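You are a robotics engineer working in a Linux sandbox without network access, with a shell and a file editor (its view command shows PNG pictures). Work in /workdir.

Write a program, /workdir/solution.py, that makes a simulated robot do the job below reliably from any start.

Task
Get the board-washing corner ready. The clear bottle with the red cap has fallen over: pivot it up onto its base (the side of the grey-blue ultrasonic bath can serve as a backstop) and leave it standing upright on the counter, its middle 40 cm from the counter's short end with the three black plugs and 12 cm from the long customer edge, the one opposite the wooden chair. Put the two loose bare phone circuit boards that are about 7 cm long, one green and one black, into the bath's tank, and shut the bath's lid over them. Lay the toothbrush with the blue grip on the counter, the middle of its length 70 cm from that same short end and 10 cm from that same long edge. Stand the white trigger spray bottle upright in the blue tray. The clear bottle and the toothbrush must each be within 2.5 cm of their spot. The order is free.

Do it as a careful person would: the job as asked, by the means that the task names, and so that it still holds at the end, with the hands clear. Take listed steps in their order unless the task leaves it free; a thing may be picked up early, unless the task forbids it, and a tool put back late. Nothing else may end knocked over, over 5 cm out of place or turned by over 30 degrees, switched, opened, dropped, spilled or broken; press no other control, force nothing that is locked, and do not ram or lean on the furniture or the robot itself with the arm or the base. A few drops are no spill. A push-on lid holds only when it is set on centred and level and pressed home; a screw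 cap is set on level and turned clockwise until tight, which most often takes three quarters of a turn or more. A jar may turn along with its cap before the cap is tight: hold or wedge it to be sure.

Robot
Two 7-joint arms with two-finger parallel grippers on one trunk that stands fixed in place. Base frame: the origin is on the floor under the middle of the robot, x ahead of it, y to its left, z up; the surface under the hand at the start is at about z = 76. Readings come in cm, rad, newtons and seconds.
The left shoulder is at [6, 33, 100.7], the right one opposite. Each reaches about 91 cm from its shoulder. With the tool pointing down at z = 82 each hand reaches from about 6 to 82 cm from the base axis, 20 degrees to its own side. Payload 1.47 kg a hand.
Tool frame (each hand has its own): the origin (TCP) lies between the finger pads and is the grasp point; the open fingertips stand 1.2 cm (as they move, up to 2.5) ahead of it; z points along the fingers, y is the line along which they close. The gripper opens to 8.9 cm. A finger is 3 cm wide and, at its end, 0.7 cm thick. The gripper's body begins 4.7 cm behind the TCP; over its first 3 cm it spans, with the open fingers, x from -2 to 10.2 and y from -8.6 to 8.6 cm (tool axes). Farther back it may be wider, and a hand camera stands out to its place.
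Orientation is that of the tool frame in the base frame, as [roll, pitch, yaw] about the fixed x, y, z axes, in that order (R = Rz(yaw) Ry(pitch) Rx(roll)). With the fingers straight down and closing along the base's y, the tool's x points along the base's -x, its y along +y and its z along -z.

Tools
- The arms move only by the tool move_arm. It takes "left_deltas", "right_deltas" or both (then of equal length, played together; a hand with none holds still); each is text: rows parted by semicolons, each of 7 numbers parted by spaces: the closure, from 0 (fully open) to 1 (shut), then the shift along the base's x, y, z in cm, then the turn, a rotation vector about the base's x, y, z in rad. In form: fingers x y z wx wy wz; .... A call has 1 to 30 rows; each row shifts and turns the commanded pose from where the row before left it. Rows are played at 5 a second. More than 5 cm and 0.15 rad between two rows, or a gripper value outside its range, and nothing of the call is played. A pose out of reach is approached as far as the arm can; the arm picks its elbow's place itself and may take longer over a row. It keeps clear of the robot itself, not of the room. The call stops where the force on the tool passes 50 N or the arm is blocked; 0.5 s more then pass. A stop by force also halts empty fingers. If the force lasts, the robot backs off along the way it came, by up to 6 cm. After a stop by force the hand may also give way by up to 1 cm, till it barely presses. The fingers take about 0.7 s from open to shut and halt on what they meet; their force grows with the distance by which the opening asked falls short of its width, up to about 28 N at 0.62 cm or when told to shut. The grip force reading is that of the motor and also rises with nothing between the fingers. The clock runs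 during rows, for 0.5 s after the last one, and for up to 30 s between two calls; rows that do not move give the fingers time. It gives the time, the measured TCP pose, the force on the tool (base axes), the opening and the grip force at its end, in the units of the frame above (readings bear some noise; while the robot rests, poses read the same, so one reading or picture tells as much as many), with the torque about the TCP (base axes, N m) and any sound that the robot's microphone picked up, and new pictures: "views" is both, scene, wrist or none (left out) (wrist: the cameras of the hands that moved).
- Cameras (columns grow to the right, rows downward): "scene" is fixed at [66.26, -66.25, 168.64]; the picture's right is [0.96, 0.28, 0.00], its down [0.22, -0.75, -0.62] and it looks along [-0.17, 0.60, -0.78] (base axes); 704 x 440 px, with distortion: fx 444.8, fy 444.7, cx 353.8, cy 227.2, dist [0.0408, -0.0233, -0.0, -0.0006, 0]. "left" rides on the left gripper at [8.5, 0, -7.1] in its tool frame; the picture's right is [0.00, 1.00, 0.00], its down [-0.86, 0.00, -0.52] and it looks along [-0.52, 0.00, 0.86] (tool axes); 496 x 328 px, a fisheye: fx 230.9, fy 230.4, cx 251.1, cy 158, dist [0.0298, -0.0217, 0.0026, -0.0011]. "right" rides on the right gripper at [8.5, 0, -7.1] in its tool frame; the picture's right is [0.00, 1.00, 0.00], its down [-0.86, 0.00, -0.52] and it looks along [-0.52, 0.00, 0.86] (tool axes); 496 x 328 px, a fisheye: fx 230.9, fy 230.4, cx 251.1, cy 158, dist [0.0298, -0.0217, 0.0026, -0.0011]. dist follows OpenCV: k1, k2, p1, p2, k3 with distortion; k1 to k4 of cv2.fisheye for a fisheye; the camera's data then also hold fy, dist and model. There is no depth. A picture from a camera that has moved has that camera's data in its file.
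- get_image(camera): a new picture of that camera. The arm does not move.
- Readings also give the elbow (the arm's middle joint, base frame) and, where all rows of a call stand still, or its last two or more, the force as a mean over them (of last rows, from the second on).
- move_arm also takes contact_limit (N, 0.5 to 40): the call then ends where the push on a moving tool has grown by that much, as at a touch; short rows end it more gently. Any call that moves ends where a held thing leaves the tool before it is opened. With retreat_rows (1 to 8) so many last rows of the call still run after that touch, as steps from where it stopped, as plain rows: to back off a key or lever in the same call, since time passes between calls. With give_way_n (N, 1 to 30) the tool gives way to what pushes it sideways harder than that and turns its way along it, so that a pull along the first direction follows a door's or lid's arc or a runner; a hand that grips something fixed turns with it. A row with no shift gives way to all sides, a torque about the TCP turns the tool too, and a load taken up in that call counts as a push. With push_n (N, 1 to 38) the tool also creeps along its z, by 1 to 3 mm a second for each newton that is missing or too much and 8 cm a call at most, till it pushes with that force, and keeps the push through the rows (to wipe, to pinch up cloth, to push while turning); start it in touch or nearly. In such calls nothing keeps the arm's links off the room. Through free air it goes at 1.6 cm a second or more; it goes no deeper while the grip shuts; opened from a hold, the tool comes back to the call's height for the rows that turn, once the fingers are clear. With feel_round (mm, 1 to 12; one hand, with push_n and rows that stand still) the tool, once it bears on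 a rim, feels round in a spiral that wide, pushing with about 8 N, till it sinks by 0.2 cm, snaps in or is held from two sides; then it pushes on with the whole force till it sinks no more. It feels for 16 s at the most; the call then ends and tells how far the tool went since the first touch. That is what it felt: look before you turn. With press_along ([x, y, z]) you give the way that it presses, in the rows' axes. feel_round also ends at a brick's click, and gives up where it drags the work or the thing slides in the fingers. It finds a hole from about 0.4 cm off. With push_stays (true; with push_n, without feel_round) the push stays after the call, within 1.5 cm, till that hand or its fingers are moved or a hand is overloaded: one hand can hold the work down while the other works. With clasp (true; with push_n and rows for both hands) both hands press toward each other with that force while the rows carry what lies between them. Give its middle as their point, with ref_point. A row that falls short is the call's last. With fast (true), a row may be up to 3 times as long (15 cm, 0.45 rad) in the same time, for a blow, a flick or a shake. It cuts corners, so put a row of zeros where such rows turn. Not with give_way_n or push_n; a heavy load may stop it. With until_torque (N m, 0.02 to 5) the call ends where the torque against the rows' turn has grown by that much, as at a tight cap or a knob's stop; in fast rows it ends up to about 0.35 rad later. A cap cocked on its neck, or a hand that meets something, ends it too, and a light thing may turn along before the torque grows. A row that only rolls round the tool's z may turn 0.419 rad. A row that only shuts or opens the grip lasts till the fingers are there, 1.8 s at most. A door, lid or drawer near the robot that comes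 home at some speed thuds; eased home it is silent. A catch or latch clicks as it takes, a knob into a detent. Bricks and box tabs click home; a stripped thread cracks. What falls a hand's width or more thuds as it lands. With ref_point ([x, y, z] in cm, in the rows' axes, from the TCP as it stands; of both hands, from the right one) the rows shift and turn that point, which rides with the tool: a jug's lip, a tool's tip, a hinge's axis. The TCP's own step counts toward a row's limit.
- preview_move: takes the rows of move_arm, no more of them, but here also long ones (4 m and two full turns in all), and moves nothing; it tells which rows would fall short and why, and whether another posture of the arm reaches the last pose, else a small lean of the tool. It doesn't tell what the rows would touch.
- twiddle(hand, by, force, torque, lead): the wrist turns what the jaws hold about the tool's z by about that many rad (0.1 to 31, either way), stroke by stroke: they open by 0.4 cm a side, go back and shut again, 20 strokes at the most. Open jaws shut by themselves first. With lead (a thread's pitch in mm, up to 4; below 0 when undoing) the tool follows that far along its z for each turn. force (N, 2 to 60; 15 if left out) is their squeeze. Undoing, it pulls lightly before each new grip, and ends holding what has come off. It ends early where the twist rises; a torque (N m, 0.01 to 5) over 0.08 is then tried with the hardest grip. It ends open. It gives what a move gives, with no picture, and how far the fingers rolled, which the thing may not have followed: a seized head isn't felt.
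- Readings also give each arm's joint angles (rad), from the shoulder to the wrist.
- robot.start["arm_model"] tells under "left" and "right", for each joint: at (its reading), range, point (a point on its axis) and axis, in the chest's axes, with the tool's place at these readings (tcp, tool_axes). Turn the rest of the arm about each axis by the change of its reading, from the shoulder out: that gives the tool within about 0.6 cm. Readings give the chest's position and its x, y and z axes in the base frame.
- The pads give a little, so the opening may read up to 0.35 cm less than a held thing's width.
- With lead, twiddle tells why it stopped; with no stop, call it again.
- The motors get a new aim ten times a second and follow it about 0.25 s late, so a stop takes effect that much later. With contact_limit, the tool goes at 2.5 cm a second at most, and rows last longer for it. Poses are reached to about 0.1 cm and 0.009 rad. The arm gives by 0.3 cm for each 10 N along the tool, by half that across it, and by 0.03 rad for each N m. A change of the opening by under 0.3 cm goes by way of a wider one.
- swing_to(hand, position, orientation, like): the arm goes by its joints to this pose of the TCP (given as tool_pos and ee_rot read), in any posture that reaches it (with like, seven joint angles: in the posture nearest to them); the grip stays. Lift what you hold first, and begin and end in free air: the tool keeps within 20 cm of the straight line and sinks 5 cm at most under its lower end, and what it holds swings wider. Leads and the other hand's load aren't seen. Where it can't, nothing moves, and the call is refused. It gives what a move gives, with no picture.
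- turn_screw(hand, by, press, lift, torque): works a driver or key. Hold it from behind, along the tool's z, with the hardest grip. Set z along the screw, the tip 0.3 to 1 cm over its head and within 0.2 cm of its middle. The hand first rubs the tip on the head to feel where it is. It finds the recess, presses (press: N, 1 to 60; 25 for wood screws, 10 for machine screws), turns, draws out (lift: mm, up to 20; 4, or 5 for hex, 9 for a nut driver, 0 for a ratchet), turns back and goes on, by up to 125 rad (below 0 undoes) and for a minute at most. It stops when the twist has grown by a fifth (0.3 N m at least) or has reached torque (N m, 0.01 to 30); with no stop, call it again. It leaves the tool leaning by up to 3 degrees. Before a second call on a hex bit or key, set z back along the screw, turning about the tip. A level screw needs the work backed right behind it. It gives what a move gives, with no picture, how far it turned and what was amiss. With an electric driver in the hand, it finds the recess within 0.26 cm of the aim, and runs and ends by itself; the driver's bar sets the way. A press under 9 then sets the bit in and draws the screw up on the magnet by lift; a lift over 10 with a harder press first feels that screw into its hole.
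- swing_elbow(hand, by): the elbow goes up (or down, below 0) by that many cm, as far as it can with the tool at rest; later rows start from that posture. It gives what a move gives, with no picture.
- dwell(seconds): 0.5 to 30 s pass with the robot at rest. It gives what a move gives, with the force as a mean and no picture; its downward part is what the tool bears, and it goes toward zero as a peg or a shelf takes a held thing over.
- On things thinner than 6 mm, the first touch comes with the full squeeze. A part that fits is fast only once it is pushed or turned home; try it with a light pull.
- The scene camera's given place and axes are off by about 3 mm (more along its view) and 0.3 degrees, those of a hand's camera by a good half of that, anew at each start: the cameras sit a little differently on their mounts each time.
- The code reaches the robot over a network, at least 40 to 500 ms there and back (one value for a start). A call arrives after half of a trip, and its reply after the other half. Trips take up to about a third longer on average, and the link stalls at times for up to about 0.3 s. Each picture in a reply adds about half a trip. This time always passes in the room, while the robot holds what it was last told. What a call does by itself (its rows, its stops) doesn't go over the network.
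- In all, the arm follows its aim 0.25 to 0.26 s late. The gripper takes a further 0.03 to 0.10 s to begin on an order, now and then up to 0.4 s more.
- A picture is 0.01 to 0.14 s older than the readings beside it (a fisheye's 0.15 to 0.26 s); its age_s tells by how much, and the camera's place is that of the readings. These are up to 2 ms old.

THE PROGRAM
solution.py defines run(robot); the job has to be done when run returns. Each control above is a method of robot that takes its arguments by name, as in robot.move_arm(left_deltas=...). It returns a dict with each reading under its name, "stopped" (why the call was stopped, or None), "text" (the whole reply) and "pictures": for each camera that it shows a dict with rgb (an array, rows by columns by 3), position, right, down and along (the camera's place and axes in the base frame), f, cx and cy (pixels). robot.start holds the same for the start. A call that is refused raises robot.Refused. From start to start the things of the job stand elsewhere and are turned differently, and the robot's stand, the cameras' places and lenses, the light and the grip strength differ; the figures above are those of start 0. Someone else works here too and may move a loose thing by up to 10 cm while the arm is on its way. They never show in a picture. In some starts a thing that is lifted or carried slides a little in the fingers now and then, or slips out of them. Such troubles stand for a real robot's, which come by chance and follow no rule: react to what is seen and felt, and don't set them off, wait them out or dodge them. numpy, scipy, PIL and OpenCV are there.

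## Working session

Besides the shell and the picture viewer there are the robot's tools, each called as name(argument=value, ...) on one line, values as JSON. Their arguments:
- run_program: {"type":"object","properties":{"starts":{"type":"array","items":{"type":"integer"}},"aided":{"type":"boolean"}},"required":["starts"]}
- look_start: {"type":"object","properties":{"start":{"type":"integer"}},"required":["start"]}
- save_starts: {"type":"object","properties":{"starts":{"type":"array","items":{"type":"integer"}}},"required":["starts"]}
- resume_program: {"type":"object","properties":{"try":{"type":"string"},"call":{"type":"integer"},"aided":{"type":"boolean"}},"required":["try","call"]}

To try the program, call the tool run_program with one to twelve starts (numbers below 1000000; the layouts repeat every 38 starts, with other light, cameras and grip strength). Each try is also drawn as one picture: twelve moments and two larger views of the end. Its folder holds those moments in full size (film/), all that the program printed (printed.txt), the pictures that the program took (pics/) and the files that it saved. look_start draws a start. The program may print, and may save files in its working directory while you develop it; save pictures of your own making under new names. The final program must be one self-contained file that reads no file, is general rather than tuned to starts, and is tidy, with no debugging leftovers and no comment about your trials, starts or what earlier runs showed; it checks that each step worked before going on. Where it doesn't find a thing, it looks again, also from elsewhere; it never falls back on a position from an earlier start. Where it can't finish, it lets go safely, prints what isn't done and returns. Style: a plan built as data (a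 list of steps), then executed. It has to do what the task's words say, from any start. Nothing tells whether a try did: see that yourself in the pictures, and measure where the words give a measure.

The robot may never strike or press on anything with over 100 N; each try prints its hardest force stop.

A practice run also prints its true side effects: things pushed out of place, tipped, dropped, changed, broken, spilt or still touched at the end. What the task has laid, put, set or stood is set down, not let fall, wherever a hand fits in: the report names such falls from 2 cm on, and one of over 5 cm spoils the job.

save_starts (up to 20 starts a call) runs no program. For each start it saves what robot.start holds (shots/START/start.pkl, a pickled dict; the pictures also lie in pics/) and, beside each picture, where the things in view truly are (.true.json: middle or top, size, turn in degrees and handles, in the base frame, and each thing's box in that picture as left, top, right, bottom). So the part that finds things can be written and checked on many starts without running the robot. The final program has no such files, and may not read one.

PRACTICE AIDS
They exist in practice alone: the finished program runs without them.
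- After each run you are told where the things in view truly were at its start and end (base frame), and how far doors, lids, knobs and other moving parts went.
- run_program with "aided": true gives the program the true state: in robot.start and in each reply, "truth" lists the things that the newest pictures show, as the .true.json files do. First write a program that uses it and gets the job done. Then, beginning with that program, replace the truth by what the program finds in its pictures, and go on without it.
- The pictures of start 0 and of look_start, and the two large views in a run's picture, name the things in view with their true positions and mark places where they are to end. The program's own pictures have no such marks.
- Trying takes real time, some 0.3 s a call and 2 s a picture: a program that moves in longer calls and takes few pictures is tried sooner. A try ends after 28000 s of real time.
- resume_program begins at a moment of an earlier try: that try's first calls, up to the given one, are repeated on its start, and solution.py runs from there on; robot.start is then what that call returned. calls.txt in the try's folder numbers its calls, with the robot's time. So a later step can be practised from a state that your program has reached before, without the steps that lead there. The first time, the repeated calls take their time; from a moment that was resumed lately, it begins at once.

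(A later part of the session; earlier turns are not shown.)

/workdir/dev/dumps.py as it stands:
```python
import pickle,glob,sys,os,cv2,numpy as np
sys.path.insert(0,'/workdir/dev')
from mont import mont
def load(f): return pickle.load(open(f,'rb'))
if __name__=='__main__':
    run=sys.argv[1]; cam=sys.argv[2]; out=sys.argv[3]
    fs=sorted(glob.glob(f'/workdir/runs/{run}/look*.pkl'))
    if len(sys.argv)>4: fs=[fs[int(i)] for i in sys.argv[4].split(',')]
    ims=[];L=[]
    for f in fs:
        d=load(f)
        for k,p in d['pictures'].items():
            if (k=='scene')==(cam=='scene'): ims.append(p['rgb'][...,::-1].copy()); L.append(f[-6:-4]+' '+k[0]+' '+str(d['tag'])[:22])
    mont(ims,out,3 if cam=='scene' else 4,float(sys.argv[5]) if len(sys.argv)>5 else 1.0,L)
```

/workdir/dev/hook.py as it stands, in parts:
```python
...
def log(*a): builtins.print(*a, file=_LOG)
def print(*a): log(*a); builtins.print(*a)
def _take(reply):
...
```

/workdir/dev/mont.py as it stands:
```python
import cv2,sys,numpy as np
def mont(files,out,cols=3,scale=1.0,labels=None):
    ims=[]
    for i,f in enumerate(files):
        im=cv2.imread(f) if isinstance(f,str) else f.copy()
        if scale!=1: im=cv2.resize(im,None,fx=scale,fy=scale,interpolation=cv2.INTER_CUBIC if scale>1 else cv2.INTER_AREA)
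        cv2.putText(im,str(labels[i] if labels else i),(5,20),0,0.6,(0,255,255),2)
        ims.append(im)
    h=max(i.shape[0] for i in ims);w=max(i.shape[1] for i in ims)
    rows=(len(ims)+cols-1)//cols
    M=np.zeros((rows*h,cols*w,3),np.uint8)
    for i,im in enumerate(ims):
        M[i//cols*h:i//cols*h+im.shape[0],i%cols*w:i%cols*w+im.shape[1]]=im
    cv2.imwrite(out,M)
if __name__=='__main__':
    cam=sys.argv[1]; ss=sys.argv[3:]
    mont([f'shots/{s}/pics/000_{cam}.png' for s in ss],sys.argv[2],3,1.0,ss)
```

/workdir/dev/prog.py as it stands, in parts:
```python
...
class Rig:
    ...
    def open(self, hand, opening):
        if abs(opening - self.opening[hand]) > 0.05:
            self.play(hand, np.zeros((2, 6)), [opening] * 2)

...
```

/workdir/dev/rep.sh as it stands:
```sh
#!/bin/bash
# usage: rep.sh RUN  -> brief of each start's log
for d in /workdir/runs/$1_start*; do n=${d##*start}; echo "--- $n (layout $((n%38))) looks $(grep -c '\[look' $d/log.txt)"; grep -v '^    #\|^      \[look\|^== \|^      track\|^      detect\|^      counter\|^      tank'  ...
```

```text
start 108: the program ran to its end; ended at 1467 s after 470 calls; force stops 0; side effects: spirit spray tipped; wet board was dropped, not set down; wet board was dropped, not set down; picture: runs/015_start108/film.png
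truly, at the start (base frame, cm): bath fluid bottle middle [57.4, -31.5, 79.2], turned 43.0 degrees; customer side top [20.8, -60.5, 76.0], turned 45.0 degrees; corroded green phone board middle [64.1, -13.2, 76.1], turned 16.0 degrees; ultrasonic tank top [69.7, -41.4, 81.3], turned 45.0 degrees; corroded black phone board middle [56.9, -11.7, 76.1], turned -126.0 degrees; bath lid middle [65.2, -37.0, 91.7], turned to 100.0 degrees (shut 0.0, open 100.0); board brush middle [47.7, -69.0, 76.8], turned 37.0 degrees; alcohol spray middle [-0.8, -77.1, 89.5], turned 175.0 degrees; blue parts tray top [38.9, -55.9, 76.3], turned 45.0 degrees; blue parts tray middle [38.9, -55.9, 76.8], turned 45.0 degrees; lid middle [51.1, -24.8, 79.1], turned 43.0 degrees; black phone battery middle [44.9, -62.6, 76.3], turned 41.0 degrees; white phone battery middle [40.6, -69.0, 76.3], turned 53.0 degrees; blue phone battery middle [52.3, -55.9, 76.3], turned 59.0 degrees; bath start key middle [64.0, -50.8, 83.1], slid to -0.0 (shut 0.0, open 0.2); solder reel middle [38.4, -77.3, 77.5], turned 45.0 degrees
truly, at the end (base frame, cm): bath fluid bottle middle [49.0, -32.1, 85.9], turned -70.0 degrees; customer side top [20.8, -60.5, 76.0], turned 45.0 degrees; corroded green phone board middle [70.5, -41.4, 81.8], turned -132.0 degrees; ultrasonic tank top [70.0, -41.5, 81.3], turned 47.0 degrees; corroded black phone board middle [70.4, -41.6, 81.5], turned 49.0 degrees; bath lid middle [70.3, -41.8, 86.3], turned to -0.0 degrees (shut 0.0, open 100.0); board brush middle [36.7, -60.0, 78.1], turned 82.0 degrees; alcohol spray middle [53.7, -44.0, 79.0], turned 156.0 degrees; blue parts tray top [38.9, -55.8, 76.3], turned 45.0 degrees; lid middle [49.0, -32.1, 95.0], turned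 -70.0 degrees; blue parts tray middle [38.9, -55.8, 76.8], turned 45.0 degrees
truly, parts that move: bath lid turns from 0 (shut) to 100 (open) degrees: 100 at the start, -0 to 100 on the way, -0 at the end; bath start key slides from 0 (shut) to 2 (open) mm: -0 at the start, -0 to -0 on the way, -0 at the end; alcohol spray trigger turns from 0 (shut) to 20 (open) degrees: -0 at the start, -0 to -0 on the way, -0 at the end; warmer key slides from 0 (shut) to 2 (open) mm: -0 at the start, -0 to -0 on the way, -0 at the end; tweezer leg turns from 0 (shut) to 3 (open) degrees: -0 at the start, -0 to -0 on the way, -0 at the end
put the green board into the tank if it lies free: the right arm injected: the held thing left the tool
put the green board into the tank if it lies free: no free way to handle the green board was found
put the black board into the tank if it lies free: the right arm injected: the held thing left the tool
pivot the bottle up onto its base: the bottle is not to be seen
stand the bottle clear of the boards: the bottle has slid down in the fingers or met something
put the green board into the tank: the right arm injected: the held thing left the tool
put the green board into the tank: the fingers did not get hold of the green board
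lay the toothbrush on its spot: the right arm injected: the held thing left the tool
lay the toothbrush on its spot: the brush is not to be seen
stand the spray bottle in the tray: the sprayer has slid down in the fingers or met something
stand the spray bottle in the tray: the sprayer is not to be seen
lay the toothbrush on its spot: the brush is not to be seen
stand the spray bottle in the tray: the sprayer is not to be seen
lay the toothbrush on its spot: the brush is not to be seen
stand the spray bottle in the tray: the sprayer is not to be seen
Not done: lay the toothbrush on its spot; stand the spray bottle in the tray

start 111: the program ran to its end; ended at 880 s after 346 calls; force stops 0; side effects: none; picture: runs/015_start111/film.png
truly, at the start (base frame, cm): bath fluid bottle middle [57.8, 14.9, 79.2], turned 90.0 degrees; customer side top [52.5, -33.0, 76.0], turned 90.0 degrees; corroded green phone board middle [64.5, 37.5, 76.1], turned -112.0 degrees; ultrasonic tank top [73.5, 15.0, 81.3], turned 90.0 degrees; corroded black phone board middle [43.6, 36.4, 76.1], turned -62.0 degrees; bath lid middle [67.2, 15.0, 91.7], turned to 100.0 degrees (shut 0.0, open 100.0); board brush middle [77.5, -20.0, 76.8], turned 82.0 degrees; alcohol spray middle [60.5, -32.7, 89.5], turned 114.0 degrees; blue parts tray top [46.1, -4.2, 76.3], turned 174.0 degrees; blue parts tray middle [46.1, -4.2, 76.8], turned 174.0 degrees; lid middle [48.6, 14.9, 79.1], turned 90.0 degrees; alcohol spray trigger middle [62.0, -36.1, 98.5], turned to -0.0 degrees (shut 0.0, open 20.0)
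truly, at the end (base frame, cm): bath fluid bottle middle [52.0, 7.0, 85.9], turned -154.0 degrees; customer side top [52.5, -33.0, 76.0], turned 90.0 degrees; bath lid middle [74.0, 15.0, 86.3], turned to -0.0 degrees (shut 0.0, open 100.0); board brush middle [50.1, -23.0, 76.8], turned 172.0 degrees; alcohol spray middle [46.6, -4.0, 89.9], turned 174.0 degrees; blue parts tray top [46.1, -4.2, 76.3], turned 174.0 degrees
truly, parts that move: bath lid turns from 0 (shut) to 100 (open) degrees: 100 at the start, -0 to 100 on the way, -0 at the end; alcohol spray trigger turns from 0 (shut) to 20 (open) degrees: -0 at the start, -0 to -0 on the way, -0 at the end; bath start key slides from 0 (shut) to 2 (open) mm: -0 at the start, -0 to -0 on the way, -0 at the end; warmer key slides from 0 (shut) to 2 (open) mm: -0 at the start, -0 to -0 on the way, -0 at the end; tweezer leg turns from 0 (shut) to 3 (open) degrees: -0 at the start, -0 to -0 on the way, -0 at the end
put the green board into the tank if it lies free: no free way to handle the green board was found
put the black board into the tank if it lies free: the left arm injected: the held thing left the tool
put the black board into the tank if it lies free: no free way to handle the black board was found
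stand the bottle clear of the boards: the bottle has slid down in the fingers or met something
put the green board into the tank: the left arm injected: the held thing left the tool
put the green board into the tank: the left arm injected: the held thing left the tool
lay the toothbrush on its spot: the right arm injected: the held thing left the tool
stand the spray bottle in the tray: the sprayer has slid down in the fingers or met something
All steps are done.
```

```bash
cd /workdir
sed -i 's/^def print(\*a): log(\*a); builtins.print(\*a)/def print(*a): log(*a); (a[0].startswith(("All", "Not")) and builtins.print(*a))/' dev/hook.py
for n in 90 94 98 108; do echo "--- $n"; grep 'look\|bottle' runs/015_start$n/log.txt | grep -v kept | awk '/\[look/{l=$2; next} {print l, $0}' | sed 's/  */ /g' | awk '/== pivot/{f=1} f' | cut -c1-120 | head -24; done
```

```text
--- 90
32] == pivot the bottle up onto its base (real 571 s)
33] track bottle m0.24 sh1.00 d0.43 [62.15 19.7 79.2 ] 180 err [ 0. -0.3 0.4] 1 0.6s
34] detect bottle m0.11 sh1.00 d2.54 [49.88 24.3 76. ] 0 err [0.48 0. 0. ] 0 0.9s
34] == stand the bottle clear of the boards (real 682 s)
35] track bottle m0.10 sh1.00 d0.46 [49.64 24.06 76. ] 0 err [ 0.24 -0.24 0. ] 0 0.1s
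35] INJECT bottle at 8.0 of 14.1 (lift 0.9)
35] stand the bottle clear of the boards: the bottle has slid down in the fingers or met something
35] == stand the bottle clear of the boards (real 733 s)
36] detect bottle m0.30 sh1.00 d1.74 [42.94 7.25 79.2 ] -78 0.6s
37] track bottle m0.30 sh1.00 d1.74 [42.94 7.25 79.2 ] -78 0.2s
38] track bottle m0.30 sh1.00 d1.74 [42.94 7.25 79.2 ] -78 0.4s
39] track bottle m0.19 sh1.00 d0.78 [42.74 6.75 79.2 ] -78 err [ 0.06 -0.29 -0.1 ] -0 1.0s
39] stand the bottle clear of the boards: the bottle is not standing
45] track bottle m0.17 sh1.00 d0.78 [42.74 6.65 79.2 ] -78 err [ 0.06 -0.39 -0.1 ] -0 0.6s
46] track bottle m0.27 sh1.00 d0.77 [42.74 7.11 79.2 ] -78 err [ 0.26 0.11 -0.1 ] 1 0.2s
47] track bottle m0.29 sh1.00 d0.79 [42.94 7.31 79.2 ] -78 err [ 0.46 0.31 -0.1 ] 1 0.3s
50] == stand the bottle on its spot (real 898 s)
50] stand the bottle on its spot: the bottle is not standing
52] track bottle m0.30 sh1.00 d0.76 [42.84 7.21 79.2 ] -78 err [ 0.36 0.21 -0.1 ] 1 0.6s
53] track bottle m0.27 sh1.00 d0.77 [42.94 7.15 79.2 ] -78 err [ 0.26 0.11 -0.1 ] -0 0.4s
54] track bottle m0.27 sh1.00 d0.76 [43.04 7.19 79.2 ] -79 err [ 0.16 0.11 -0.1 ] -1 0.2s
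55] track bottle m0.28 sh1.00 d0.79 [43.04 7.35 79.2 ] -78 err [ 0.36 0.31 -0.1 ] -0 0.2s
56] track bottle m0.18 sh1.00 d0.78 [42.74 6.65 79.2 ] -78 err [ 0.06 -0.39 -0.1 ] -0 0.2s
61] == stand the spray bottle in the tray (real 1091 s)
--- 94
8] == pivot the bottle up onto its base (real 224 s)
9] track bottle m0.27 sh1.00 d0.43 [67.65 19.7 79.2 ] 179 err [0. 0. 0.1] -1 0.3s
12] track bottle m0.08 sh1.00 d0.72 [55.64 15.65 76. ] 0 err [0.04 0.05 0. ] 0 0.0s
18] track bottle None 0.0s
18] detect bottle m0.07 sh1.00 d1.68 [60.05 25.66 79.2 ] -114 err [ -3.2 -7.33 -15.8 ] -114 BAD 0.4s
19] track bottle m0.07 sh0.97 d1.73 [35.86 -0.44 79.2 ] 28 err [ -2.98 -7.08 -15.8 ] 28 BAD 0.4s
19] == stand the bottle on its spot (real 552 s)
19] stand the bottle on its spot: the bottle is not standing
20] track bottle m0.14 sh1.00 d1.69 [59.48 25.22 79.2 ] -112 err [ -3.4 -7.93 -15.8 ] -112 BAD 0.2s
22] track bottle m0.11 sh1.00 d1.69 [59.48 25.12 79.2 ] -112 err [ -3.4 -8.03 -15.8 ] -112 BAD 0.2s
23] track bottle m0.10 sh1.00 d1.69 [59.48 25.12 79.2 ] -112 err [ -3.4 -8.03 -15.8 ] -112 BAD 0.2s
24] track bottle m0.11 sh1.00 d1.69 [59.48 25.22 79.2 ] -112 err [ -3.4 -7.93 -15.8 ] -112 BAD 0.2s
25] track bottle m0.11 sh1.00 d1.69 [59.48 25.22 79.2 ] -112 err [ -3.4 -7.93 -15.8 ] -112 BAD 0.3s
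26] track bottle m0.11 sh1.00 d1.69 [59.48 25.22 79.2 ] -112 err [ -3.4 -7.93 -15.8 ] -112 BAD 0.4s
27] track bottle m0.11 sh1.00 d1.69 [59.48 25.22 79.2 ] -112 err [ -3.4 -7.93 -15.8 ] -112 BAD 0.1s
28] track bottle m0.11 sh1.00 d1.69 [59.48 25.22 79.2 ] -112 err [ -3.4 -7.93 -15.8 ] -112 BAD 0.2s
28] == stand the spray bottle in the tray (real 728 s)
29] track bottle m0.11 sh1.00 d1.69 [59.48 25.22 79.2 ] -112 err [ -3.4 -7.93 -15.8 ] -112 BAD 0.2s
30] track bottle m0.12 sh1.00 d1.69 [59.48 25.22 79.2 ] -112 err [ -3.4 -7.93 -15.8 ] -112 BAD 0.3s
31] track bottle m0.11 sh1.00 d1.69 [59.48 25.22 79.2 ] -112 err [ -3.4 -7.93 -15.8 ] -112 BAD 0.2s
31] stand the spray bottle in the tray: the sprayer has slid down in the fingers or met something
31] == stand the spray bottle in the tray (real 816 s)
32] track bottle m0.11 sh1.00 d1.69 [59.48 25.22 79.2 ] -112 err [ -3.4 -7.93 -15.8 ] -112 BAD 0.3s
33] track bottle m0.11 sh1.00 d1.69 [59.48 25.22 79.2 ] -112 err [ -3.4 -7.93 -15.8 ] -112 BAD 0.6s
--- 98
5] == pivot the bottle up onto its base (real 169 s)
6] track bottle m0.27 sh1.00 d0.43 [67.55 14.9 79.2 ] 180 err [-0.1 -0. 0.1] 0 0.2s
7] track bottle None 0.0s
7] detect bottle m0.20 sh0.60 d2.28 [40.16 32.22 79.2 ] -51 err [ -3.24 -5.69 -15.8 ] -51 BAD 0.3s
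7] == pivot the bottle up onto its base (real 280 s)
8] track bottle None 0.2s
8] detect bottle m0.08 sh1.00 d1.24 [55.24 23.38 76. ] 0 err [-0.06 0.28 0. ] 0 0.9s
8] pivot the bottle up onto its base: the bottle is standing already
8] == stand the bottle clear of the boards (real 297 s)
9] track bottle m0.10 sh1.00 d0.45 [55.36 23.14 76. ] 0 err [0.06 0.04 0. ] 0 0.0s
9] INJECT bottle at 15.9 of 18.0 (lift 0.8)
9] stand the bottle clear of the boards: the bottle has slid down in the fingers or met something
9] == stand the bottle clear of the boards (real 359 s)
10] detect bottle m0.11 sh1.00 d0.55 [51.06 10.06 76. ] 0 err [-0.14 0.06 0. ] 0 1.1s
11] track bottle m0.12 sh1.00 d0.46 [51. 10. 76.] 0 err [-0.2 0. 0. ] 0 0.0s
13] track bottle m0.12 sh1.00 d0.43 [50.21 6.54 76. ] 0 err [-0.09 0.04 0. ] 0 0.1s
16] track bottle None 0.0s
16] detect bottle None 0.3s
20] track bottle None 0.0s
20] detect bottle m0.17 sh0.62 d2.64 [56.35 12.9 79.2 ] -123 err [ -4.34 -9.51 -15.8 ] -123 BAD 0.3s
21] track bottle m0.11 sh1.00 d1.71 [53.46 14.84 79.2 ] -113 err [ -4.3 -9.13 -15.8 ] -113 BAD 0.1s
22] track bottle m0.09 sh1.00 d1.71 [53.46 14.84 79.2 ] -113 err [ -4.3 -9.13 -15.8 ] -113 BAD 0.1s
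23] track bottle m0.11 sh1.00 d1.71 [53.46 14.84 79.2 ] -113 err [ -4.3 -9.13 -15.8 ] -113 BAD 0.1s
26] track bottle m0.10 sh1.00 d1.71 [53.46 14.74 79.2 ] -113 err [ -4.3 -9.23 -15.8 ] -113 BAD 0.2s
--- 108
11] == pivot the bottle up onto its base (real 341 s)
13] detect bottle m0.15 sh0.71 d2.73 [ 55.22 -40.03 79.2 ] 112 err [ -4.66 9.9 -15.8 ] 112 BAD 0.3s
13] == pivot the bottle up onto its base (real 477 s)
14] track bottle m0.06 sh1.00 d2.02 [ 55.01 -39.16 79.2 ] 112 err [ -5.06 10.7 -15.8 ] 112 BAD 0.3s
15] track bottle m0.12 sh1.00 d2.02 [ 54.92 -39.43 79.2 ] 112 err [ -4.96 10.5 -15.8 ] 112 BAD 0.2s
16] track bottle m0.10 sh1.00 d2.02 [ 55.1 -38.98 79.2 ] 113 err [ -5.16 10.8 -15.8 ] 113 BAD 0.2s
17] track bottle m0.10 sh1.00 d2.02 [ 55.2 -39.08 79.2 ] 113 err [ -5.06 10.7 -15.8 ] 113 BAD 0.3s
18] track bottle m0.08 sh1.00 d2.02 [ 55.1 -38.98 79.2 ] 113 err [ -5.16 10.8 -15.8 ] 113 BAD 0.3s
20] track bottle m0.11 sh1.00 d2.02 [ 55.47 -38.81 79.2 ] 114 err [ -5.17 10.79 -15.8 ] 114 BAD 0.7s
21] track bottle m0.12 sh1.00 d2.02 [ 55.2 -39.08 79.2 ] 113 err [ -5.06 10.7 -15.8 ] 113 BAD 0.2s
22] track bottle m0.11 sh1.00 d2.02 [ 55.2 -39.08 79.2 ] 113 err [ -5.06 10.7 -15.8 ] 113 BAD 0.3s
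23] track bottle m0.11 sh1.00 d2.02 [ 55.2 -39.08 79.2 ] 113 err [ -5.06 10.7 -15.8 ] 113 BAD 0.3s
24] track bottle m0.11 sh1.00 d2.02 [ 54.82 -39.23 79.2 ] 112 err [ -5.06 10.7 -15.8 ] 112 BAD 0.8s
24] pivot the bottle up onto its base: the bottle is not to be seen
24] == stand the bottle clear of the boards (real 593 s)
25] detect bottle m0.02 sh1.00 d0.57 [ 53.04 -32.27 76. ] 0 err [0.24 0.03 0. ] 0 1.0s
26] track bottle m0.08 sh1.00 d0.43 [ 53.04 -32.15 76. ] 0 err [0.24 0.15 0. ] 0 0.0s
26] INJECT bottle at 4.3 of 6.7 (lift 1.0)
26] stand the bottle clear of the boards: the bottle has slid down in the fingers or met something
26] == stand the bottle clear of the boards (real 661 s)
27] detect bottle m0.10 sh1.00 d0.55 [ 51.52 -31.35 76. ] 0 err [0.32 0.15 0. ] 0 1.0s
28] track bottle m0.08 sh1.00 d0.43 [ 51.52 -31.47 76. ] 0 err [0.32 0.03 0. ] 0 0.0s
30] track bottle m0.07 sh1.00 d0.42 [ 47.62 -30.55 76. ] 0 err [ 0.32 -0.05 0. ] 0 0.0s
41] == stand the bottle on its spot (real 976 s)
```

```bash
cd /workdir && cat dev/data.py dev/veval.py dev/vshow.py | head -150; awk '/INJECT bottle/{f=1} f' runs/015_start90/log.txt | head -12 | cut -c1-200
```

```text
import sys,glob,pickle,json; sys.path.insert(0,'/workdir/dev')
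import numpy as np, prog as P, world
def looks(pattern='0*',starts=True):
    """yields id, pictures, readings, true poses (fresh), believed things, tag"""
    if starts:
        for s in range(38):
            st=pickle.load(open(f'/workdir/shots/{s}/start.pkl','rb'))
            W=world.poses(P,world.start_truth(s))
            yield f's{s}',st['pictures'],st,W,dict(W),'start'
    for f in sorted(glob.glob(f'/workdir/runs/{pattern}/look*.pkl')):
        d=pickle.load(open(f,'rb'))
        if not d['all']: continue
        F=dict(d['truth'])
        for k in ('customer side_top','ultrasonic tank_top'):
            if k in d['all']: F[k]=d['all'][k]
        yield f.split('/')[-2].replace('start','')+'/'+f[-6:-4],d['pictures'],d['readings'],world.poses(P,F),{k:P.Pose(*v) for k,v in d['things'].items()},d['tag'] or 'start'
import types
_START={}
def views(id,pics,rd):
    if 'arm_model' in rd: st=rd
    else:
        run=id.split('/')[0]
        if run not in _START: _START[run]=pickle.load(open('/workdir/runs/'+run.replace('_','_start')+'/look00.pkl','rb'))['readings']
        st=_START[run]
    rig=P.Rig(types.SimpleNamespace(start=st)); rig.readings.update(rd); rig.readings['pictures']=pics
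    return dict(zip(pics,rig.views()))
import os; os.environ['OMP_NUM_THREADS']=os.environ['OPENBLAS_NUM_THREADS']='1'
import sys,time; sys.path.insert(0,'/workdir/dev')
from data import *; import cv2; cv2.setNumThreads(1)
SYM={'tray':180}
def world_of(W,T,rd):
    A={**T,**W}; A['fixtures']=A['counter']
    if 'lid' not in A: A['lid']=P.lid_pose(A['bath'],100)
    return A
def anchor_of(look,pose):
    a=pose.times(look.rest.inverse()); 
    return a
def err(name,got,true):
    if name=='bottle':
        if (got.R[2,2]>.9)!=(true.R[2,2]>.9): return 9.,0.,np.zeros(2)
        d=(got.at((0,0,19))-true.at((0,0,19)))[:2]
        return np.linalg.norm(d),0. if got.R[2,2]>.9 else P.wrapped(P.heading(got.R[:,2])-P.heading(true.R[:,2])),d
    y=P.wrapped(got.yaw-true.yaw)
    if name=='tray': y=(y+90)%180-90
    if 'board' in name and got.R[2,2]*true.R[2,2]<0: y=170
    return P.apart(got.p,true.p),y,true.local(got.p)[:2]
def job(item):
    id,pics,rd,W,T,tag=item; out=[]
    if 'counter' not in W: return out
    A=world_of(W,T,rd)
    for k,v in views(id,pics,rd).items():
        for name in NAMES:
            if name not in W: continue
            true=W[name]
            if name=='bath' and A['lid'].R[0,0]>0.5: continue
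            held=any(np.linalg.norm(true.p[:2]-rd[h+'_tool_pos'][:2])<6 and any(abs(rd[h+'_grip_width']-w)<.3 for w in (7.2,4.4,3.37,2.4,1.5)) for h in P.HANDS)
            if 'board' in name and true.p[2]>77 or held and name!='bath': continue
            H=P.hiders_of(name,A); t0=time.time(); S=[]
            for li,look in enumerate(P.LOOKS[name]):
                for seed in P.seeds(look,v,H,A['counter'],lambda p:A['counter'].local(p)[...,0]<45):
                    s=P.fit(look,v,H,seed,0.5*look.size+1,look.turns)
                    if s: S.append(((s.margin+look.needs),s.share,s.doubt,*err(name,s.pose,true),li))
            t1=time.time()
            look=max(P.LOOKS[name],key=lambda l:anchor_of(l,true).R[2,2]); a=anchor_of(look,true)
            s=P.fit(look,v,H,a.p+[.4,-.3,0],1.5,[a.yaw+3,a.yaw-12] if len(look.turns)>1 else [0])
            out.append(dict(id=id,cam=k,tag=tag,name=name,found=S,track=s and ((s.margin+look.needs),s.share,s.doubt,*err(name,s.pose,true)),t=(t1-t0,time.time()-t1)))
    return out
if __name__=='__main__':
    NAMES=[n.replace('_',' ') for n in sys.argv[1].split(',')]; step=int(sys.argv[2]) if len(sys.argv)>2 else 1
    from multiprocessing import Pool
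    items=[x for i,x in enumerate(looks('01[1-9]*')) if i%step==0]
    R=sum(Pool(2).map(job,items,4),[])
    np.set_printoptions(precision=2,suppress=True,linewidth=200)
    for name in NAMES:
        r=[x for x in R if x['name']==name]; pickle.dump(r,open(f'/tmp/ve_{name}.pkl','wb'))
        needs=P.LOOKS[name][0].needs
        print('==',name,len(r),'time',np.mean([x['t'] for x in r],0))
        for lo,hi in ((0,.6),(.6,1.1),(1.1,2),(2,3)):
            t=[x['track'] for x in r if x['track'] and x['track'][1]>.6 and lo<x['track'][2]<=hi]
            if t:
                a=np.array([x[:5] for x in t]); print(f' doubt {lo}-{hi} n={len(t)} q(2,10,50)',np.percentile(a[:,0],[2,10,50]),'err(50,90,100)',np.percentile(a[:,3],[50,90,100]),'yaw',np.percentile(abs(a[:,4]),[50,90,100]),'bias',np.median([x[5] for x in t],0))
        bad=lambda s:s[3]>max(2,1.5*s[2]) or abs(s[4])>25
        fp=sorted([(round(s[0],2),round(s[1],2),round(s[2],1),round(s[3],1),round(s[4]),x['id'],x['cam'][0]) for x in r for s in x['found'] if bad(s) and s[1]>.6 and s[2]<3 and not any(not bad(g) and g[0]*g[1]>s[0]*s[1] for g in x['found'])],reverse=True)
        print(' false:',*[' '.join(map(str,f))+';' for f in fp[:8]])
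        miss=[(x['id'],x['cam'][0],round(x['track'][2],1)) for x in r if x['track'] and x['track'][1]>.6 and x['track'][0]>needs and x['track'][2]<2 and not any(not bad(s) and s[0]>needs for s in x['found'])]
        print(' missed by search:',len(miss),miss[:8])
        low=sorted([(round(x['track'][0],2),round(x['track'][1],2),round(x['track'][2],1),x['id'],x['cam'][0]) for x in r if x['track'] and x['track'][1]>.6 and x['track'][2]<1.2])
        print(' lowest:',*[' '.join(map(str,f))+';' for f in low[:6]])
import sys; sys.path.insert(0,'/workdir/dev')
from data import *; import cv2; from mont import mont
from veval import world_of, anchor_of
def get(id):
    if id[0]=='s':
        s=int(id[1:]); st=pickle.load(open(f'/workdir/shots/{s}/start.pkl','rb')); W=world.poses(P,world.start_truth(s)); return id,st['pictures'],st,W,dict(W),'start'
    run,k=id.split('/'); d=pickle.load(open(f"/workdir/runs/{run.replace('_','_start')}/look{k}.pkl",'rb')); F=dict(d['truth'])
    for k in ('customer side_top','ultrasonic tank_top'):
        if k in d['all']: F[k]=d['all'][k]
    return id,d['pictures'],d['readings'],world.poses(P,F),{k:P.Pose(*v) for k,v in d['things'].items()},d['tag']
def draw(look,v,H,anchor,size=240,zoom=1.0):
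    p=P.Patch(v,anchor.p+look.height*P.UP,look.reach,look.pitch,H)
    t=p.tones; g=t.light*3/(1+np.exp(t.red)+np.exp(t.blue)); rgb=(np.dstack([g*np.exp(t.blue),g,g*np.exp(t.red)])*220).clip(0,255).astype(np.uint8)
    out=[rgb]; qs=[]
    for w,c,i,a in p.stencils(look,anchor):
        s=p.signs(c); im=np.dstack([((s+.5)*255).astype(np.uint8)]*3); qs.append(float((s*(i-a)).sum()))
        im[...,2]=np.where(a>0,im[...,2]//2+127,im[...,2]); im[...,1]=np.where(i>0,im[...,1]//2+127,im[...,1]); im[...,0]=np.where((i>0)|(a>0),im[...,0]//2,im[...,0])
        out.append(im)
    h=len(rgb); c=int(h*(1-1/zoom)/2)
    return np.hstack([cv2.resize(o[c:h-c,c:h-c][::-1],(size,size)) for o in out]),qs
def show(name,specs,cols=2,mode='track',size=240,zoom=1.0):
    ims=[];L=[]
    for spec in specs:
        id,c=spec.split(); id,pics,rd,W,T,tag=get(id); A=world_of(W,T,rd); v=[v for k,v in views(id,pics,rd).items() if k[0]==c or (c=='h' and k!='scene')][0]
        H=P.hiders_of(name,A)
        if mode=='search':
            S=[(P.fit(look,v,H,seed,0.5*look.size+1,look.turns),look) for look in P.LOOKS[name] for seed in P.seeds(look,v,H,A['counter'],lambda p:A['counter'].local(p)[...,0]<45)]
            s,look=max([x for x in S if x[0]],key=lambda x:x[0].margin*x[0].share); a=anchor_of(look,s.pose)
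        else:
            look=max(P.LOOKS[name],key=lambda l:anchor_of(l,W[name]).R[2,2]); a=anchor_of(look,W[name])
            if mode=='track': a=anchor_of(look,P.fit(look,v,H,a.p,1.5,[a.yaw]).pose)
        im,qs=draw(look,v,H,P.level(a.p,a.yaw),size,zoom); ims.append(im); L.append(spec+' '+' '.join('%.2f'%q for q in qs))
    mont(ims,'/workdir/v/a.png',cols,1,L)
if __name__=='__main__':
    show(sys.argv[1].replace('_',' '),sys.argv[3].split(','),int(sys.argv[4]) if len(sys.argv)>4 else 2,sys.argv[2],zoom=float(sys.argv[5]) if len(sys.argv)>5 else 1)
  INJECT bottle at 8.0 of 14.1 (lift 0.9)
    #139 mo l t408 [49.64, 24.11, 96.45] F [0.1, -1.0, -3.0] q [-1.4 -0.8  1.3  2.1  0.8  1.4 -0.4] w 3.4 lim   
    #140 mo l t409 [49.65, 24.11, 96.46] F [-0.25, 0.15, -2.56] q [-1.4 -0.8  1.3  2.1  0.8  1.4 -0.4] w 3.4 lim   
    #141 mo l t413 [47.41, 17.95, 96.48] F [-0.4, 1.1, -0.3] q [-1.3 -0.9  1.3  2.1  0.8  1.4 -0.3] w 3.91 lim 1.8199999999999998 TOUCH 
    #142 mo l t414 [47.4, 17.94, 96.47] F [0.03, -0.3, -0.29] q [-1.3 -0.9  1.3  2.1  0.8  1.4 -0.3] w 3.34 lim   
    #143 mo l t416 [47.4, 17.94, 96.47] F [0.02, -0.1, 0.01] q [-1.3 -0.9  1.3  2.1  0.8  1.4 -0.3] w 3.34 lim   
    #144 mo l t418 [47.42, 17.95, 96.47] F [0.0, -0.4, 0.7] q [-1.3 -0.9  1.3  2.1  0.8  1.4 -0.3] w 3.34 lim 3.5 TOUCH 
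    #145 mo l t419 [47.44, 17.95, 96.47] F [-0.9, -0.2, 0.7] q [-1.3 -0.8  1.3  2.1  0.8  1.4 -0.3] w 3.34 lim 1.5 TOUCH 
    #146 mo l t420 [47.47, 17.97, 96.4] F [-0.05, 0.05, -1.67] q [-1.3 -0.9  1.3  2.1  0.8  1.4 -0.3] w 6.35 lim   
    #147 mo l t422 [47.37, 17.95, 101.49] F [-0.1, 0.4, -1.3] q [-1.3 -0.8  1.2  2.   0.8  1.5 -0.3] w 6.35 lim   
stand the bottle clear of the boards: the bottle has slid down in the fingers or met something
== stand the bottle clear of the boards (real 733 s)
```

```bash
cd /workdir && cat > dev/tr.py <<'E'
import pickle,sys
run=sys.argv[1]
for n in sys.argv[2].split(','):
    d=pickle.load(open(f'/workdir/runs/{run}/look{int(n):02d}.pkl','rb'))
    print(n,'; '.join(f"{k} {v['centre']} y{v.get('yaw')} t{v.get('tilt')}" for k,v in d['truth'].items() if 'centre' in v and any(w in k for w in sys.argv[3].split(','))))
E
python3 dev/tr.py 015_start90 34,35,36 bottle,'phone board'; python3 dev/dumps.py 015_start90 hand v/a.png 34,35,36,39 1.0; awk '/== stand the bottle clear/{f=1} f' runs/015_start90/log.txt | grep '#' | head -9 | cut -c1-200
```

```text
34 bath fluid bottle [49.4, 24.3, 85.9] y-155.0 t1; corroded green phone board [45.8, 19.6, 76.1] y-64.0 t0; corroded black phone board [68.5, 19.6, 81.5] y-89.0 t0
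35 bath fluid bottle [49.4, 24.3, 85.9] y-155.0 t1; corroded green phone board [45.8, 19.6, 76.1] y-64.0 t0; corroded black phone board [68.5, 19.6, 81.5] y-89.0 t0
36 bath fluid bottle [44.7, -2.6, 79.3] y12.0 t90; corroded green phone board [45.8, 20.0, 76.1] y-64.0 t0; corroded black phone board [68.5, 19.6, 81.5] y-89.0 t0
    #133 mo l t395 [49.87, 24.16, 104.67] F [0.5, 0.1, 0.3] q [-1.5 -0.7  1.2  1.9  0.7  1.6 -0.4] w 6.4 lim   
    #134 mo l t396 [49.87, 24.15, 104.67] F [0.06, 0.13, -0.2] q [-1.5 -0.7  1.2  1.9  0.7  1.6 -0.4] w 6.4 lim   
    #135 preview every row is in reach
    #136 mo l t399 [49.59, 24.1, 104.57] F [-1.1, 0.4, 0.4] q [-1.4 -0.8  1.2  1.9  0.7  1.6 -0.4] w 6.4 lim   
    #137 mo l t404 [49.71, 24.02, 95.66] F [0.7, -0.1, -0.3] q [-1.5 -0.8  1.3  2.1  0.8  1.4 -0.4] w 6.4 lim 3  
    #138 mo l t406 [49.71, 24.01, 95.65] F [-0.13, -0.03, -0.04] q [-1.5 -0.8  1.3  2.1  0.8  1.4 -0.4] w 3.4 lim   
    #139 mo l t408 [49.64, 24.11, 96.45] F [0.1, -1.0, -3.0] q [-1.4 -0.8  1.3  2.1  0.8  1.4 -0.4] w 3.4 lim   
    #140 mo l t409 [49.65, 24.11, 96.46] F [-0.25, 0.15, -2.56] q [-1.4 -0.8  1.3  2.1  0.8  1.4 -0.4] w 3.4 lim   
    #141 mo l t413 [47.41, 17.95, 96.48] F [-0.4, 1.1, -0.3] q [-1.3 -0.9  1.3  2.1  0.8  1.4 -0.3] w 3.91 lim 1.8199999999999998 TOUCH 
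```

View /workdir/v/a.png

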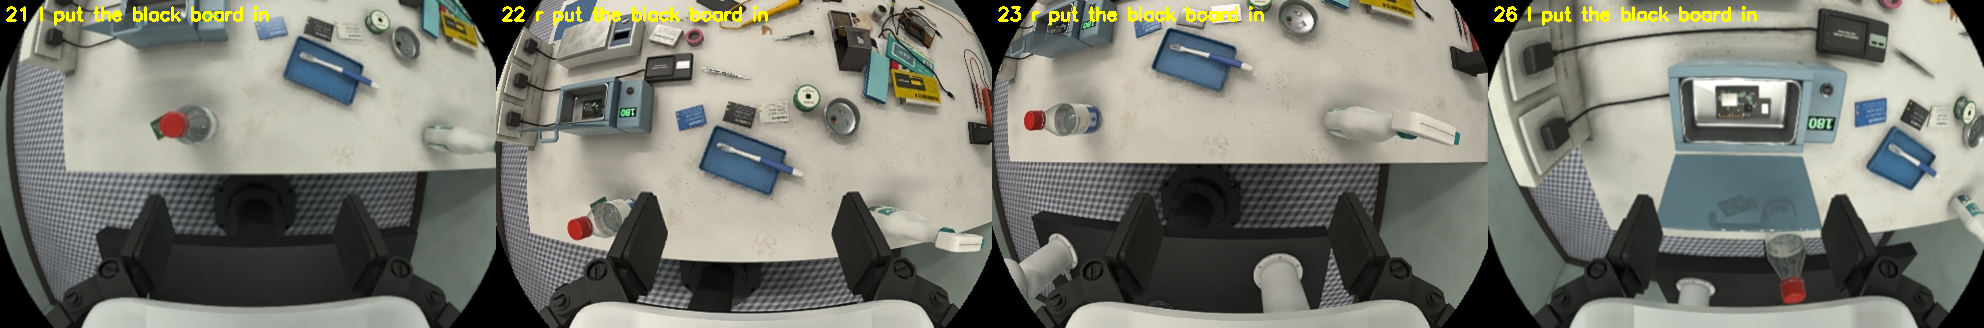

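```bash
cd /workdir && sed -i "s|fs=sorted(glob.glob(f'/workdir/runs/{run}/look\*.pkl'))|fs=sorted(glob.glob(f'/workdir/runs/{run}/look*.pkl'),key=lambda f:int(f.split('look')[-1][:-4]))|; s|L.append(f\[-6:-4\]|L.append(f.split('look')[-1][:-4]|" dev/dumps.py && sed -i "s|+'/'+f\[-6:-4\]|+'/'+f.split('look')[-1][:-4]|" dev/data.py && cat > dev/brief.sh <<'E'
#!/bin/bash
# brief.sh RUN PATTERN : non-kept vision lines and events with look numbers
grep "look\|$2" /workdir/runs/$1/log.txt | grep -v 'kept\|^    #' | awk '/\[look/{l=$2; next} {print l, $0}' | sed 's/  */ /g; s/; the commanded.*//; s/stopped in row [0-9]* (.* hand)//; s/(real.*//' | cut -c1-${3:-120}
E
chmod +x dev/brief.sh; for n in 84 108 102; do echo "--- $n"; dev/brief.sh 015_start$n board | grep -v 'detect .* None' | awk '/== put/{f=1} /== lay/{f=0} f' | head -32; done
```

```text
--- 84
3] == put the green board into the tank if it lies free 
4] track green board m0.25 sh1.00 d0.46 [33.96 25.32 76. ] -112 err [ 0.36 -0.08 0. ] -1 0.3s
4] track black board m0.24 sh0.97 d0.44 [43.88 28.2 76. ] -156 err [ 0.18 -0.1 0. ] 0 0.3s
4] INJECT green board at 43.5 of 52.7 (lift 22.5)
4] put the green board into the tank if it lies free: the left arm injected: the held thing left the tool
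4] == put the green board into the tank if it lies free 
5] detect green board m0.23 sh0.85 d0.91 [53.4 31.64 76. ] 82 err [0.3 0.04 0. ] 0 1.0s
5] put the green board into the tank if it lies free: no free way to handle the green board was found
5] == put the black board into the tank if it lies free 
6] track green board m0.22 sh1.00 d0.53 [53.24 31.64 76. ] 82 err [0.14 0.04 0. ] 0 0.4s
6] track black board m0.23 sh1.00 d0.47 [43.88 28.12 76. ] -156 err [ 0.18 -0.18 0. ] 0 0.4s
6] INJECT black board at 23.9 of 44.3 (lift 22.5)
6] put the black board into the tank if it lies free: the left arm injected: the held thing left the tool
6] == put the black board into the tank if it lies free 
7] detect black board m0.18 sh1.00 d0.79 [43.96 28.28 76. ] -156 err [ 0.36 -0.02 0. ] -1 1.6s
8] track green board m0.22 sh1.00 d0.52 [53.24 31.64 76. ] 82 err [0.14 0.04 0. ] 0 0.3s
8] track black board m0.24 sh1.00 d0.47 [43.8 28.12 76. ] -156 err [ 0.2 -0.18 0. ] -1 0.3s
13] == put the green board into the tank 
14] track green board m0.23 sh1.00 d0.48 [53.16 31.64 76. ] 83 err [0.06 0.04 0. ] 1 1.0s
--- 108
3] == put the green board into the tank if it lies free 
4] track green board m0.27 sh1.00 d0.47 [ 64.42 -13.15 76. ] 15 err [0.32 0.05 0. ] -1 1.8s
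4] track black board m0.22 sh1.00 d0.54 [ 57.46 -11.63 76. ] -128 err [0.56 0.07 0. ] -2 2.2s
4] INJECT green board at 43.2 of 51.0 (lift 22.5)
4] put the green board into the tank if it lies free: the right arm injected: the held thing left the tool
4] == put the green board into the tank if it lies free 
6] detect green board m0.26 sh1.00 d0.79 [ 67.82 -29.47 76. ] 45 err [0.32 0.33 0. ] -1 1.9s
6] put the green board into the tank if it lies free: no free way to handle the green board was found
6] == put the black board into the tank if it lies free 
7] track black board m0.22 sh1.00 d0.47 [ 57.22 -11.47 76. ] -128 err [0.32 0.23 0. ] -2 0.4s
7] INJECT black board at 48.2 of 55.1 (lift 22.5)
7] put the black board into the tank if it lies free: the right arm injected: the held thing left the tool
7] == put the black board into the tank if it lies free 
8] track green board None 0.4s
8] detect black board m0.19 sh1.00 d0.89 [ 57.26 -19.31 76. ] -49 err [0.56 0.09 0. ] -2 1.9s
9] track green board m0.21 sh0.89 d0.68 [ 67.58 -29.63 76. ] 45 err [0.08 0.17 0. ] -1 0.4s
9] track black board m0.22 sh1.00 d0.46 [ 57.02 -19.47 76. ] -49 err [ 0.32 -0.07 0. ] -2 0.4s
14] track green board m0.26 sh0.97 d0.69 [ 67.42 -29.55 76. ] 45 err [-0.08 0.25 0. ] -1 0.4s
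24] == stand the bottle clear of the boards 
26] track green board m0.30 sh1.00 d0.70 [ 67.58 -29.63 76. ] 45 err [0.08 0.17 0. ] -1 0.4s
26] stand the bottle clear of the boards: the bottle has slid down in the fingers or met something
26] == stand the bottle clear of the boards 
28] track green board m0.30 sh1.00 d0.73 [ 67.66 -29.71 76. ] 45 err [0.16 0.09 0. ] -1 0.3s
29] track green board m0.30 sh1.00 d0.69 [ 67.58 -29.79 76. ] 46 err [0.08 0.01 0. ] -0 0.4s
30] track green board m0.30 sh1.00 d0.73 [ 67.66 -29.71 76. ] 45 err [0.16 0.09 0. ] -1 0.4s
30] == put the green board into the tank 
31] track green board m0.25 sh1.00 d0.55 [ 67.5 -30.03 76. ] 45 err [-0. -0.23 0. ] -1 0.3s
31] INJECT green board at 2.8 of 11.8 (lift 0.7)
31] put the green board into the tank: the right arm injected: the held thing left the tool
31] == put the green board into the tank 
32] detect green board m0.29 sh1.00 d0.79 [ 67.82 -29.71 76. ] 46 err [0.32 0.19 0. ] -0 0.5s
33] track green board m0.24 sh1.00 d0.54 [ 67.5 -30.11 76. ] 45 err [-0. -0.21 0. ] -1 0.4s
--- 102
3] == put the green board into the tank if it lies free 
4] track green board m0.30 sh1.00 d0.47 [37.52 35. 76. ] -71 err [ 0.32 -0.1 0. ] -0 0.7s
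4] track black board m0.23 sh0.83 d0.62 [42.72 24.36 76. ] -80 err [ 0.32 -0.04 0. ] -1 1.1s
4] INJECT green board at 52.3 of 52.6 (lift 22.5)
4] put the green board into the tank if it lies free: the left arm injected: the held thing left the tool
4] == put the green board into the tank if it lies free 
5] detect green board m0.05 sh0.95 d0.85 [65.4 21.12 76. ] -90 err [ 1.3 0.02 -5.35] -6 0.9s
5] put the green board into the tank if it lies free: no free way to handle the green board was found
5] == put the black board into the tank if it lies free 
5] put the black board into the tank if it lies free: no free way to handle the black board was found
6] track black board m0.12 sh0.72 d0.58 [42.32 24.44 76. ] 101 err [-0.08 0.04 0. ] -180 BAD 0.4s
7] == stand the bottle clear of the boards 
8] stand the bottle clear of the boards: the bottle has slid down in the fingers or met something
8] == stand the bottle clear of the boards 
12] == put the green board into the tank 
12] put the green board into the tank: no free way to handle the green board was found
12] == put the black board into the tank 
13] track black board m0.24 sh1.00 d0.46 [42.64 24.28 76. ] -80 err [ 0.24 -0.12 0. ] -1 0.4s
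13] INJECT black board at 16.2 of 44.4 (lift 22.5)
13] put the black board into the tank: the left arm injected: the held thing left the tool
13] == put the black board into the tank 
14] detect black board m0.23 sh1.00 d0.77 [43.16 23.84 76. ] -92 err [ 0.36 -0.16 0. ] -1 1.8s
15] track black board m0.12 sh1.00 d0.46 [42.44 24. 76. ] -91 err [-0.36 0. 0. ] 0 1.1s
16] track green board None 0.4s
20] shut the lid: a board is still outside the tank
35] == put the green board into the tank if it lies free 
35] put the green board into the tank if it lies free: no free way to handle the green board was found
35] == put the green board into the tank 
35] put the green board into the tank: no free way to handle the green board was found
35] shut the lid: a board is still outside the tank
36] == put the green board into the tank if it lies free 
36] put the green board into the tank if it lies free: no free way to handle the green board was found
```

```bash
cd /workdir && for n in 84 108 98 87; do echo "--- $n"; grep -n 'heard\|INJECT\|lim 3.5\|^== put' runs/015_start$n/log.txt | awk '/== put/{f=1} /INJECT brush/{f=0} f' | sed 's/ F \[.*\] w / w /; s/; the commanded[^[]*//; s/stopped in row [0-9]* (.* hand)//; s/  */ /g' | cut -c1-130 | grep -v '== put' | head -24; done; python3 dev/tr.py 015_start84 9,10,11,15,16,17,18,19,20 'phone board'
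```

```text
--- 84
62: INJECT green board at 43.5 of 52.7 (lift 22.5)
100: INJECT black board at 23.9 of 44.3 (lift 22.5)
102: #36 mo l t106 [51.71, 24.84, 100.54] w 7.61 lim ['heard: thud']
148: #57 mo l t156 [64.67, 20.21, 83.24] w 7.24 lim 3.5 
149: #58 mo l t157 [64.67, 20.2, 83.24] w 7.24 lim 3.5 TOUCH 
249: #116 mo l t281 [64.67, 20.11, 83.54] w 7.2 lim 3.5 TOUCH 
273: INJECT bottle at 4.4 of 7.7 (lift 1.0)
279: #132 mo l t310 [45.09, 14.09, 96.62] w 3.41 lim 3.5 TOUCH 
317: #151 mo l t340 [42.37, 11.76, 96.25] w 3.37 lim 3.5 
318: #152 mo l t342 [42.42, 11.81, 95.72] w 3.37 lim 3.5 TOUCH 
--- 108
64: INJECT green board at 43.2 of 51.0 (lift 22.5)
66: #19 mo r t80 [69.81, -36.74, 101.22] w 7.69 lim ['heard: thud']
111: INJECT black board at 48.2 of 55.1 (lift 22.5)
113: #38 mo r t130 [69.0, -38.1, 101.02] w 7.75 lim ['heard: thud']
157: #57 mo r t188 [70.39, -41.74, 83.3] w 7.25 lim 3.5 
158: #58 mo r t190 [70.42, -41.75, 83.23] w 7.25 lim 3.5 TOUCH 
342: INJECT bottle at 4.3 of 6.7 (lift 1.0)
348: #133 mo r t375 [51.29, -31.69, 96.55] w 3.45 lim 3.5 TOUCH 
392: #152 mo r t416 [47.47, -30.55, 96.29] w 3.42 lim 3.5 
393: #153 mo r t418 [47.41, -30.66, 95.46] w 3.42 lim 3.5 TOUCH 
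424: INJECT green board at 2.8 of 11.8 (lift 0.7)
517: #206 mo r t552 [58.32, -19.93, 78.64] w 4.42 lim 3.5 
518: #207 mo r t554 [58.42, -20.04, 78.4] w 4.42 lim 3.5 TOUCH 
557: #222 mo r t603 [70.7, -41.75, 83.53] w 7.25 lim 3.5 TOUCH 
594: #238 mo r t640 [48.97, -32.03, 96.15] w 3.46 lim 3.5 
595: #239 mo r t642 [49.06, -31.97, 95.79] w 3.46 lim 3.5 TOUCH 
621: #250 mo r t675 [71.86, -43.28, 88.34] w 8.41 lim 5 TOUCH ['heard: thud']
--- 98
64: INJECT green board at 33.8 of 47.3 (lift 22.5)
66: #20 mo l t78 [65.02, 20.31, 100.79] w 7.61 lim ['heard: thud']
169: INJECT bottle at 15.9 of 18.0 (lift 0.8)
175: #78 mo l t190 [51.36, 10.22, 96.49] w 3.41 lim 3.5 
176: #79 mo l t191 [51.3, 10.23, 96.47] w 3.41 lim 3.5 TOUCH 
221: #98 mo l t228 [50.09, 6.76, 96.31] w 3.36 lim 3.5 
222: #99 mo l t230 [50.09, 6.51, 95.48] w 3.36 lim 3.5 TOUCH 
279: INJECT green board at 5.7 of 12.3 (lift 0.7)
353: #153 mo l t357 [54.26, 30.86, 78.29] w 7.21 lim 3.5 
354: #154 mo l t358 [54.23, 30.82, 78.17] w 7.21 lim 3.5 TOUCH 
391: #168 mo l t398 [74.62, 15.33, 83.55] w 7.19 lim 3.5 
392: #169 mo l t399 [74.6, 15.3, 83.34] w 7.19 lim 3.5 TOUCH 
419: INJECT black board at 4.9 of 8.1 (lift 0.7)
464: #204 mo l t469 [58.22, 30.91, 78.27] w 7.21 lim 3.5 
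465: #205 mo l t470 [58.21, 30.9, 78.17] w 7.21 lim 3.5 TOUCH 
491: INJECT black board at 22.3 of 45.0 (lift 22.5)
492: #216 mo l t494 [58.49, 30.77, 100.37] w 7.71 lim ['heard: thud']
533: #236 mo l t547 [74.51, 15.05, 83.63] w 7.2 lim 3.5 TOUCH 
557: #247 mo l t577 [76.29, 15.17, 88.32] w 8.4 lim 5 TOUCH ['heard: thud']
--- 87
65: INJECT black board at 23.3 of 54.1 (lift 22.5)
67: #20 mo l t74 [41.4, 36.6, 100.37] w 7.59 lim ['heard: thud']
126: #43 mo l t129 [64.28, 29.98, 83.34] w 7.21 lim 3.5 
127: #44 mo l t130 [64.34, 29.98, 83.22] w 7.21 lim 3.5 TOUCH 
197: INJECT bottle at 5.8 of 17.3 (lift 0.8)
203: #93 mo l t215 [43.94, 33.84, 96.68] w 3.41 lim 3.5 TOUCH 
241: #112 mo l t249 [40.24, 21.83, 96.29] w 3.36 lim 3.5 
242: #113 mo l t250 [40.21, 21.85, 95.76] w 3.36 lim 3.5 TOUCH 
269: INJECT green board at 2.1 of 10.4 (lift 0.9)
320: #152 mo l t326 [48.71, 45.16, 79.09] w 4.39 lim 3.5 
321: #153 mo l t328 [48.67, 45.04, 78.84] w 4.39 lim 3.5 TOUCH 
348: INJECT green board at 33.8 of 45.0 (lift 22.5)
386: #186 mo l t400 [64.55, 30.05, 83.53] w 7.19 lim 3.5 TOUCH 
416: #202 mo l t427 [42.1, 21.75, 96.38] w 3.38 lim 3.5 
417: #203 mo l t429 [42.18, 21.9, 95.69] w 3.38 lim 3.5 TOUCH 
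441: #216 mo l t459 [66.54, 30.17, 88.52] w 7.7 lim 5 TOUCH ['heard: thud']
9 corroded green phone board [53.1, 31.6, 76.1] y82.0 t180; corroded black phone board [63.6, 19.8, 99.5] y-87.0 t0
10 corroded green phone board [53.1, 31.6, 76.1] y82.0 t180; corroded black phone board [63.8, 20.2, 81.5] y-88.0 t0
11 corroded green phone board [53.1, 31.6, 76.1] y82.0 t180; corroded black phone board [63.8, 20.2, 81.5] y-88.0 t0
15 corroded green phone board [64.1, 20.0, 99.4] y-89.0 t180; corroded black phone board [63.8, 20.2, 81.5] y-88.0 t0
16 corroded green phone board [64.2, 20.1, 81.8] y-89.0 t180; corroded black phone board [63.9, 20.2, 81.5] y-89.0 t0
17 corroded green phone board [64.2, 20.1, 81.8] y-89.0 t180; corroded black phone board [63.9, 20.2, 81.5] y-89.0 t0
18 corroded green phone board [64.2, 20.1, 81.8] y-89.0 t180; corroded black phone board [63.9, 20.2, 81.5] y-89.0 t0
19 corroded green phone board [64.2, 20.1, 81.8] y-89.0 t180; corroded black phone board [63.9, 20.2, 81.5] y-89.0 t0
20 corroded green phone board [64.2, 20.1, 81.8] y-89.0 t180; corroded black phone board [63.9, 20.2, 81.5] y-89.0 t0
```

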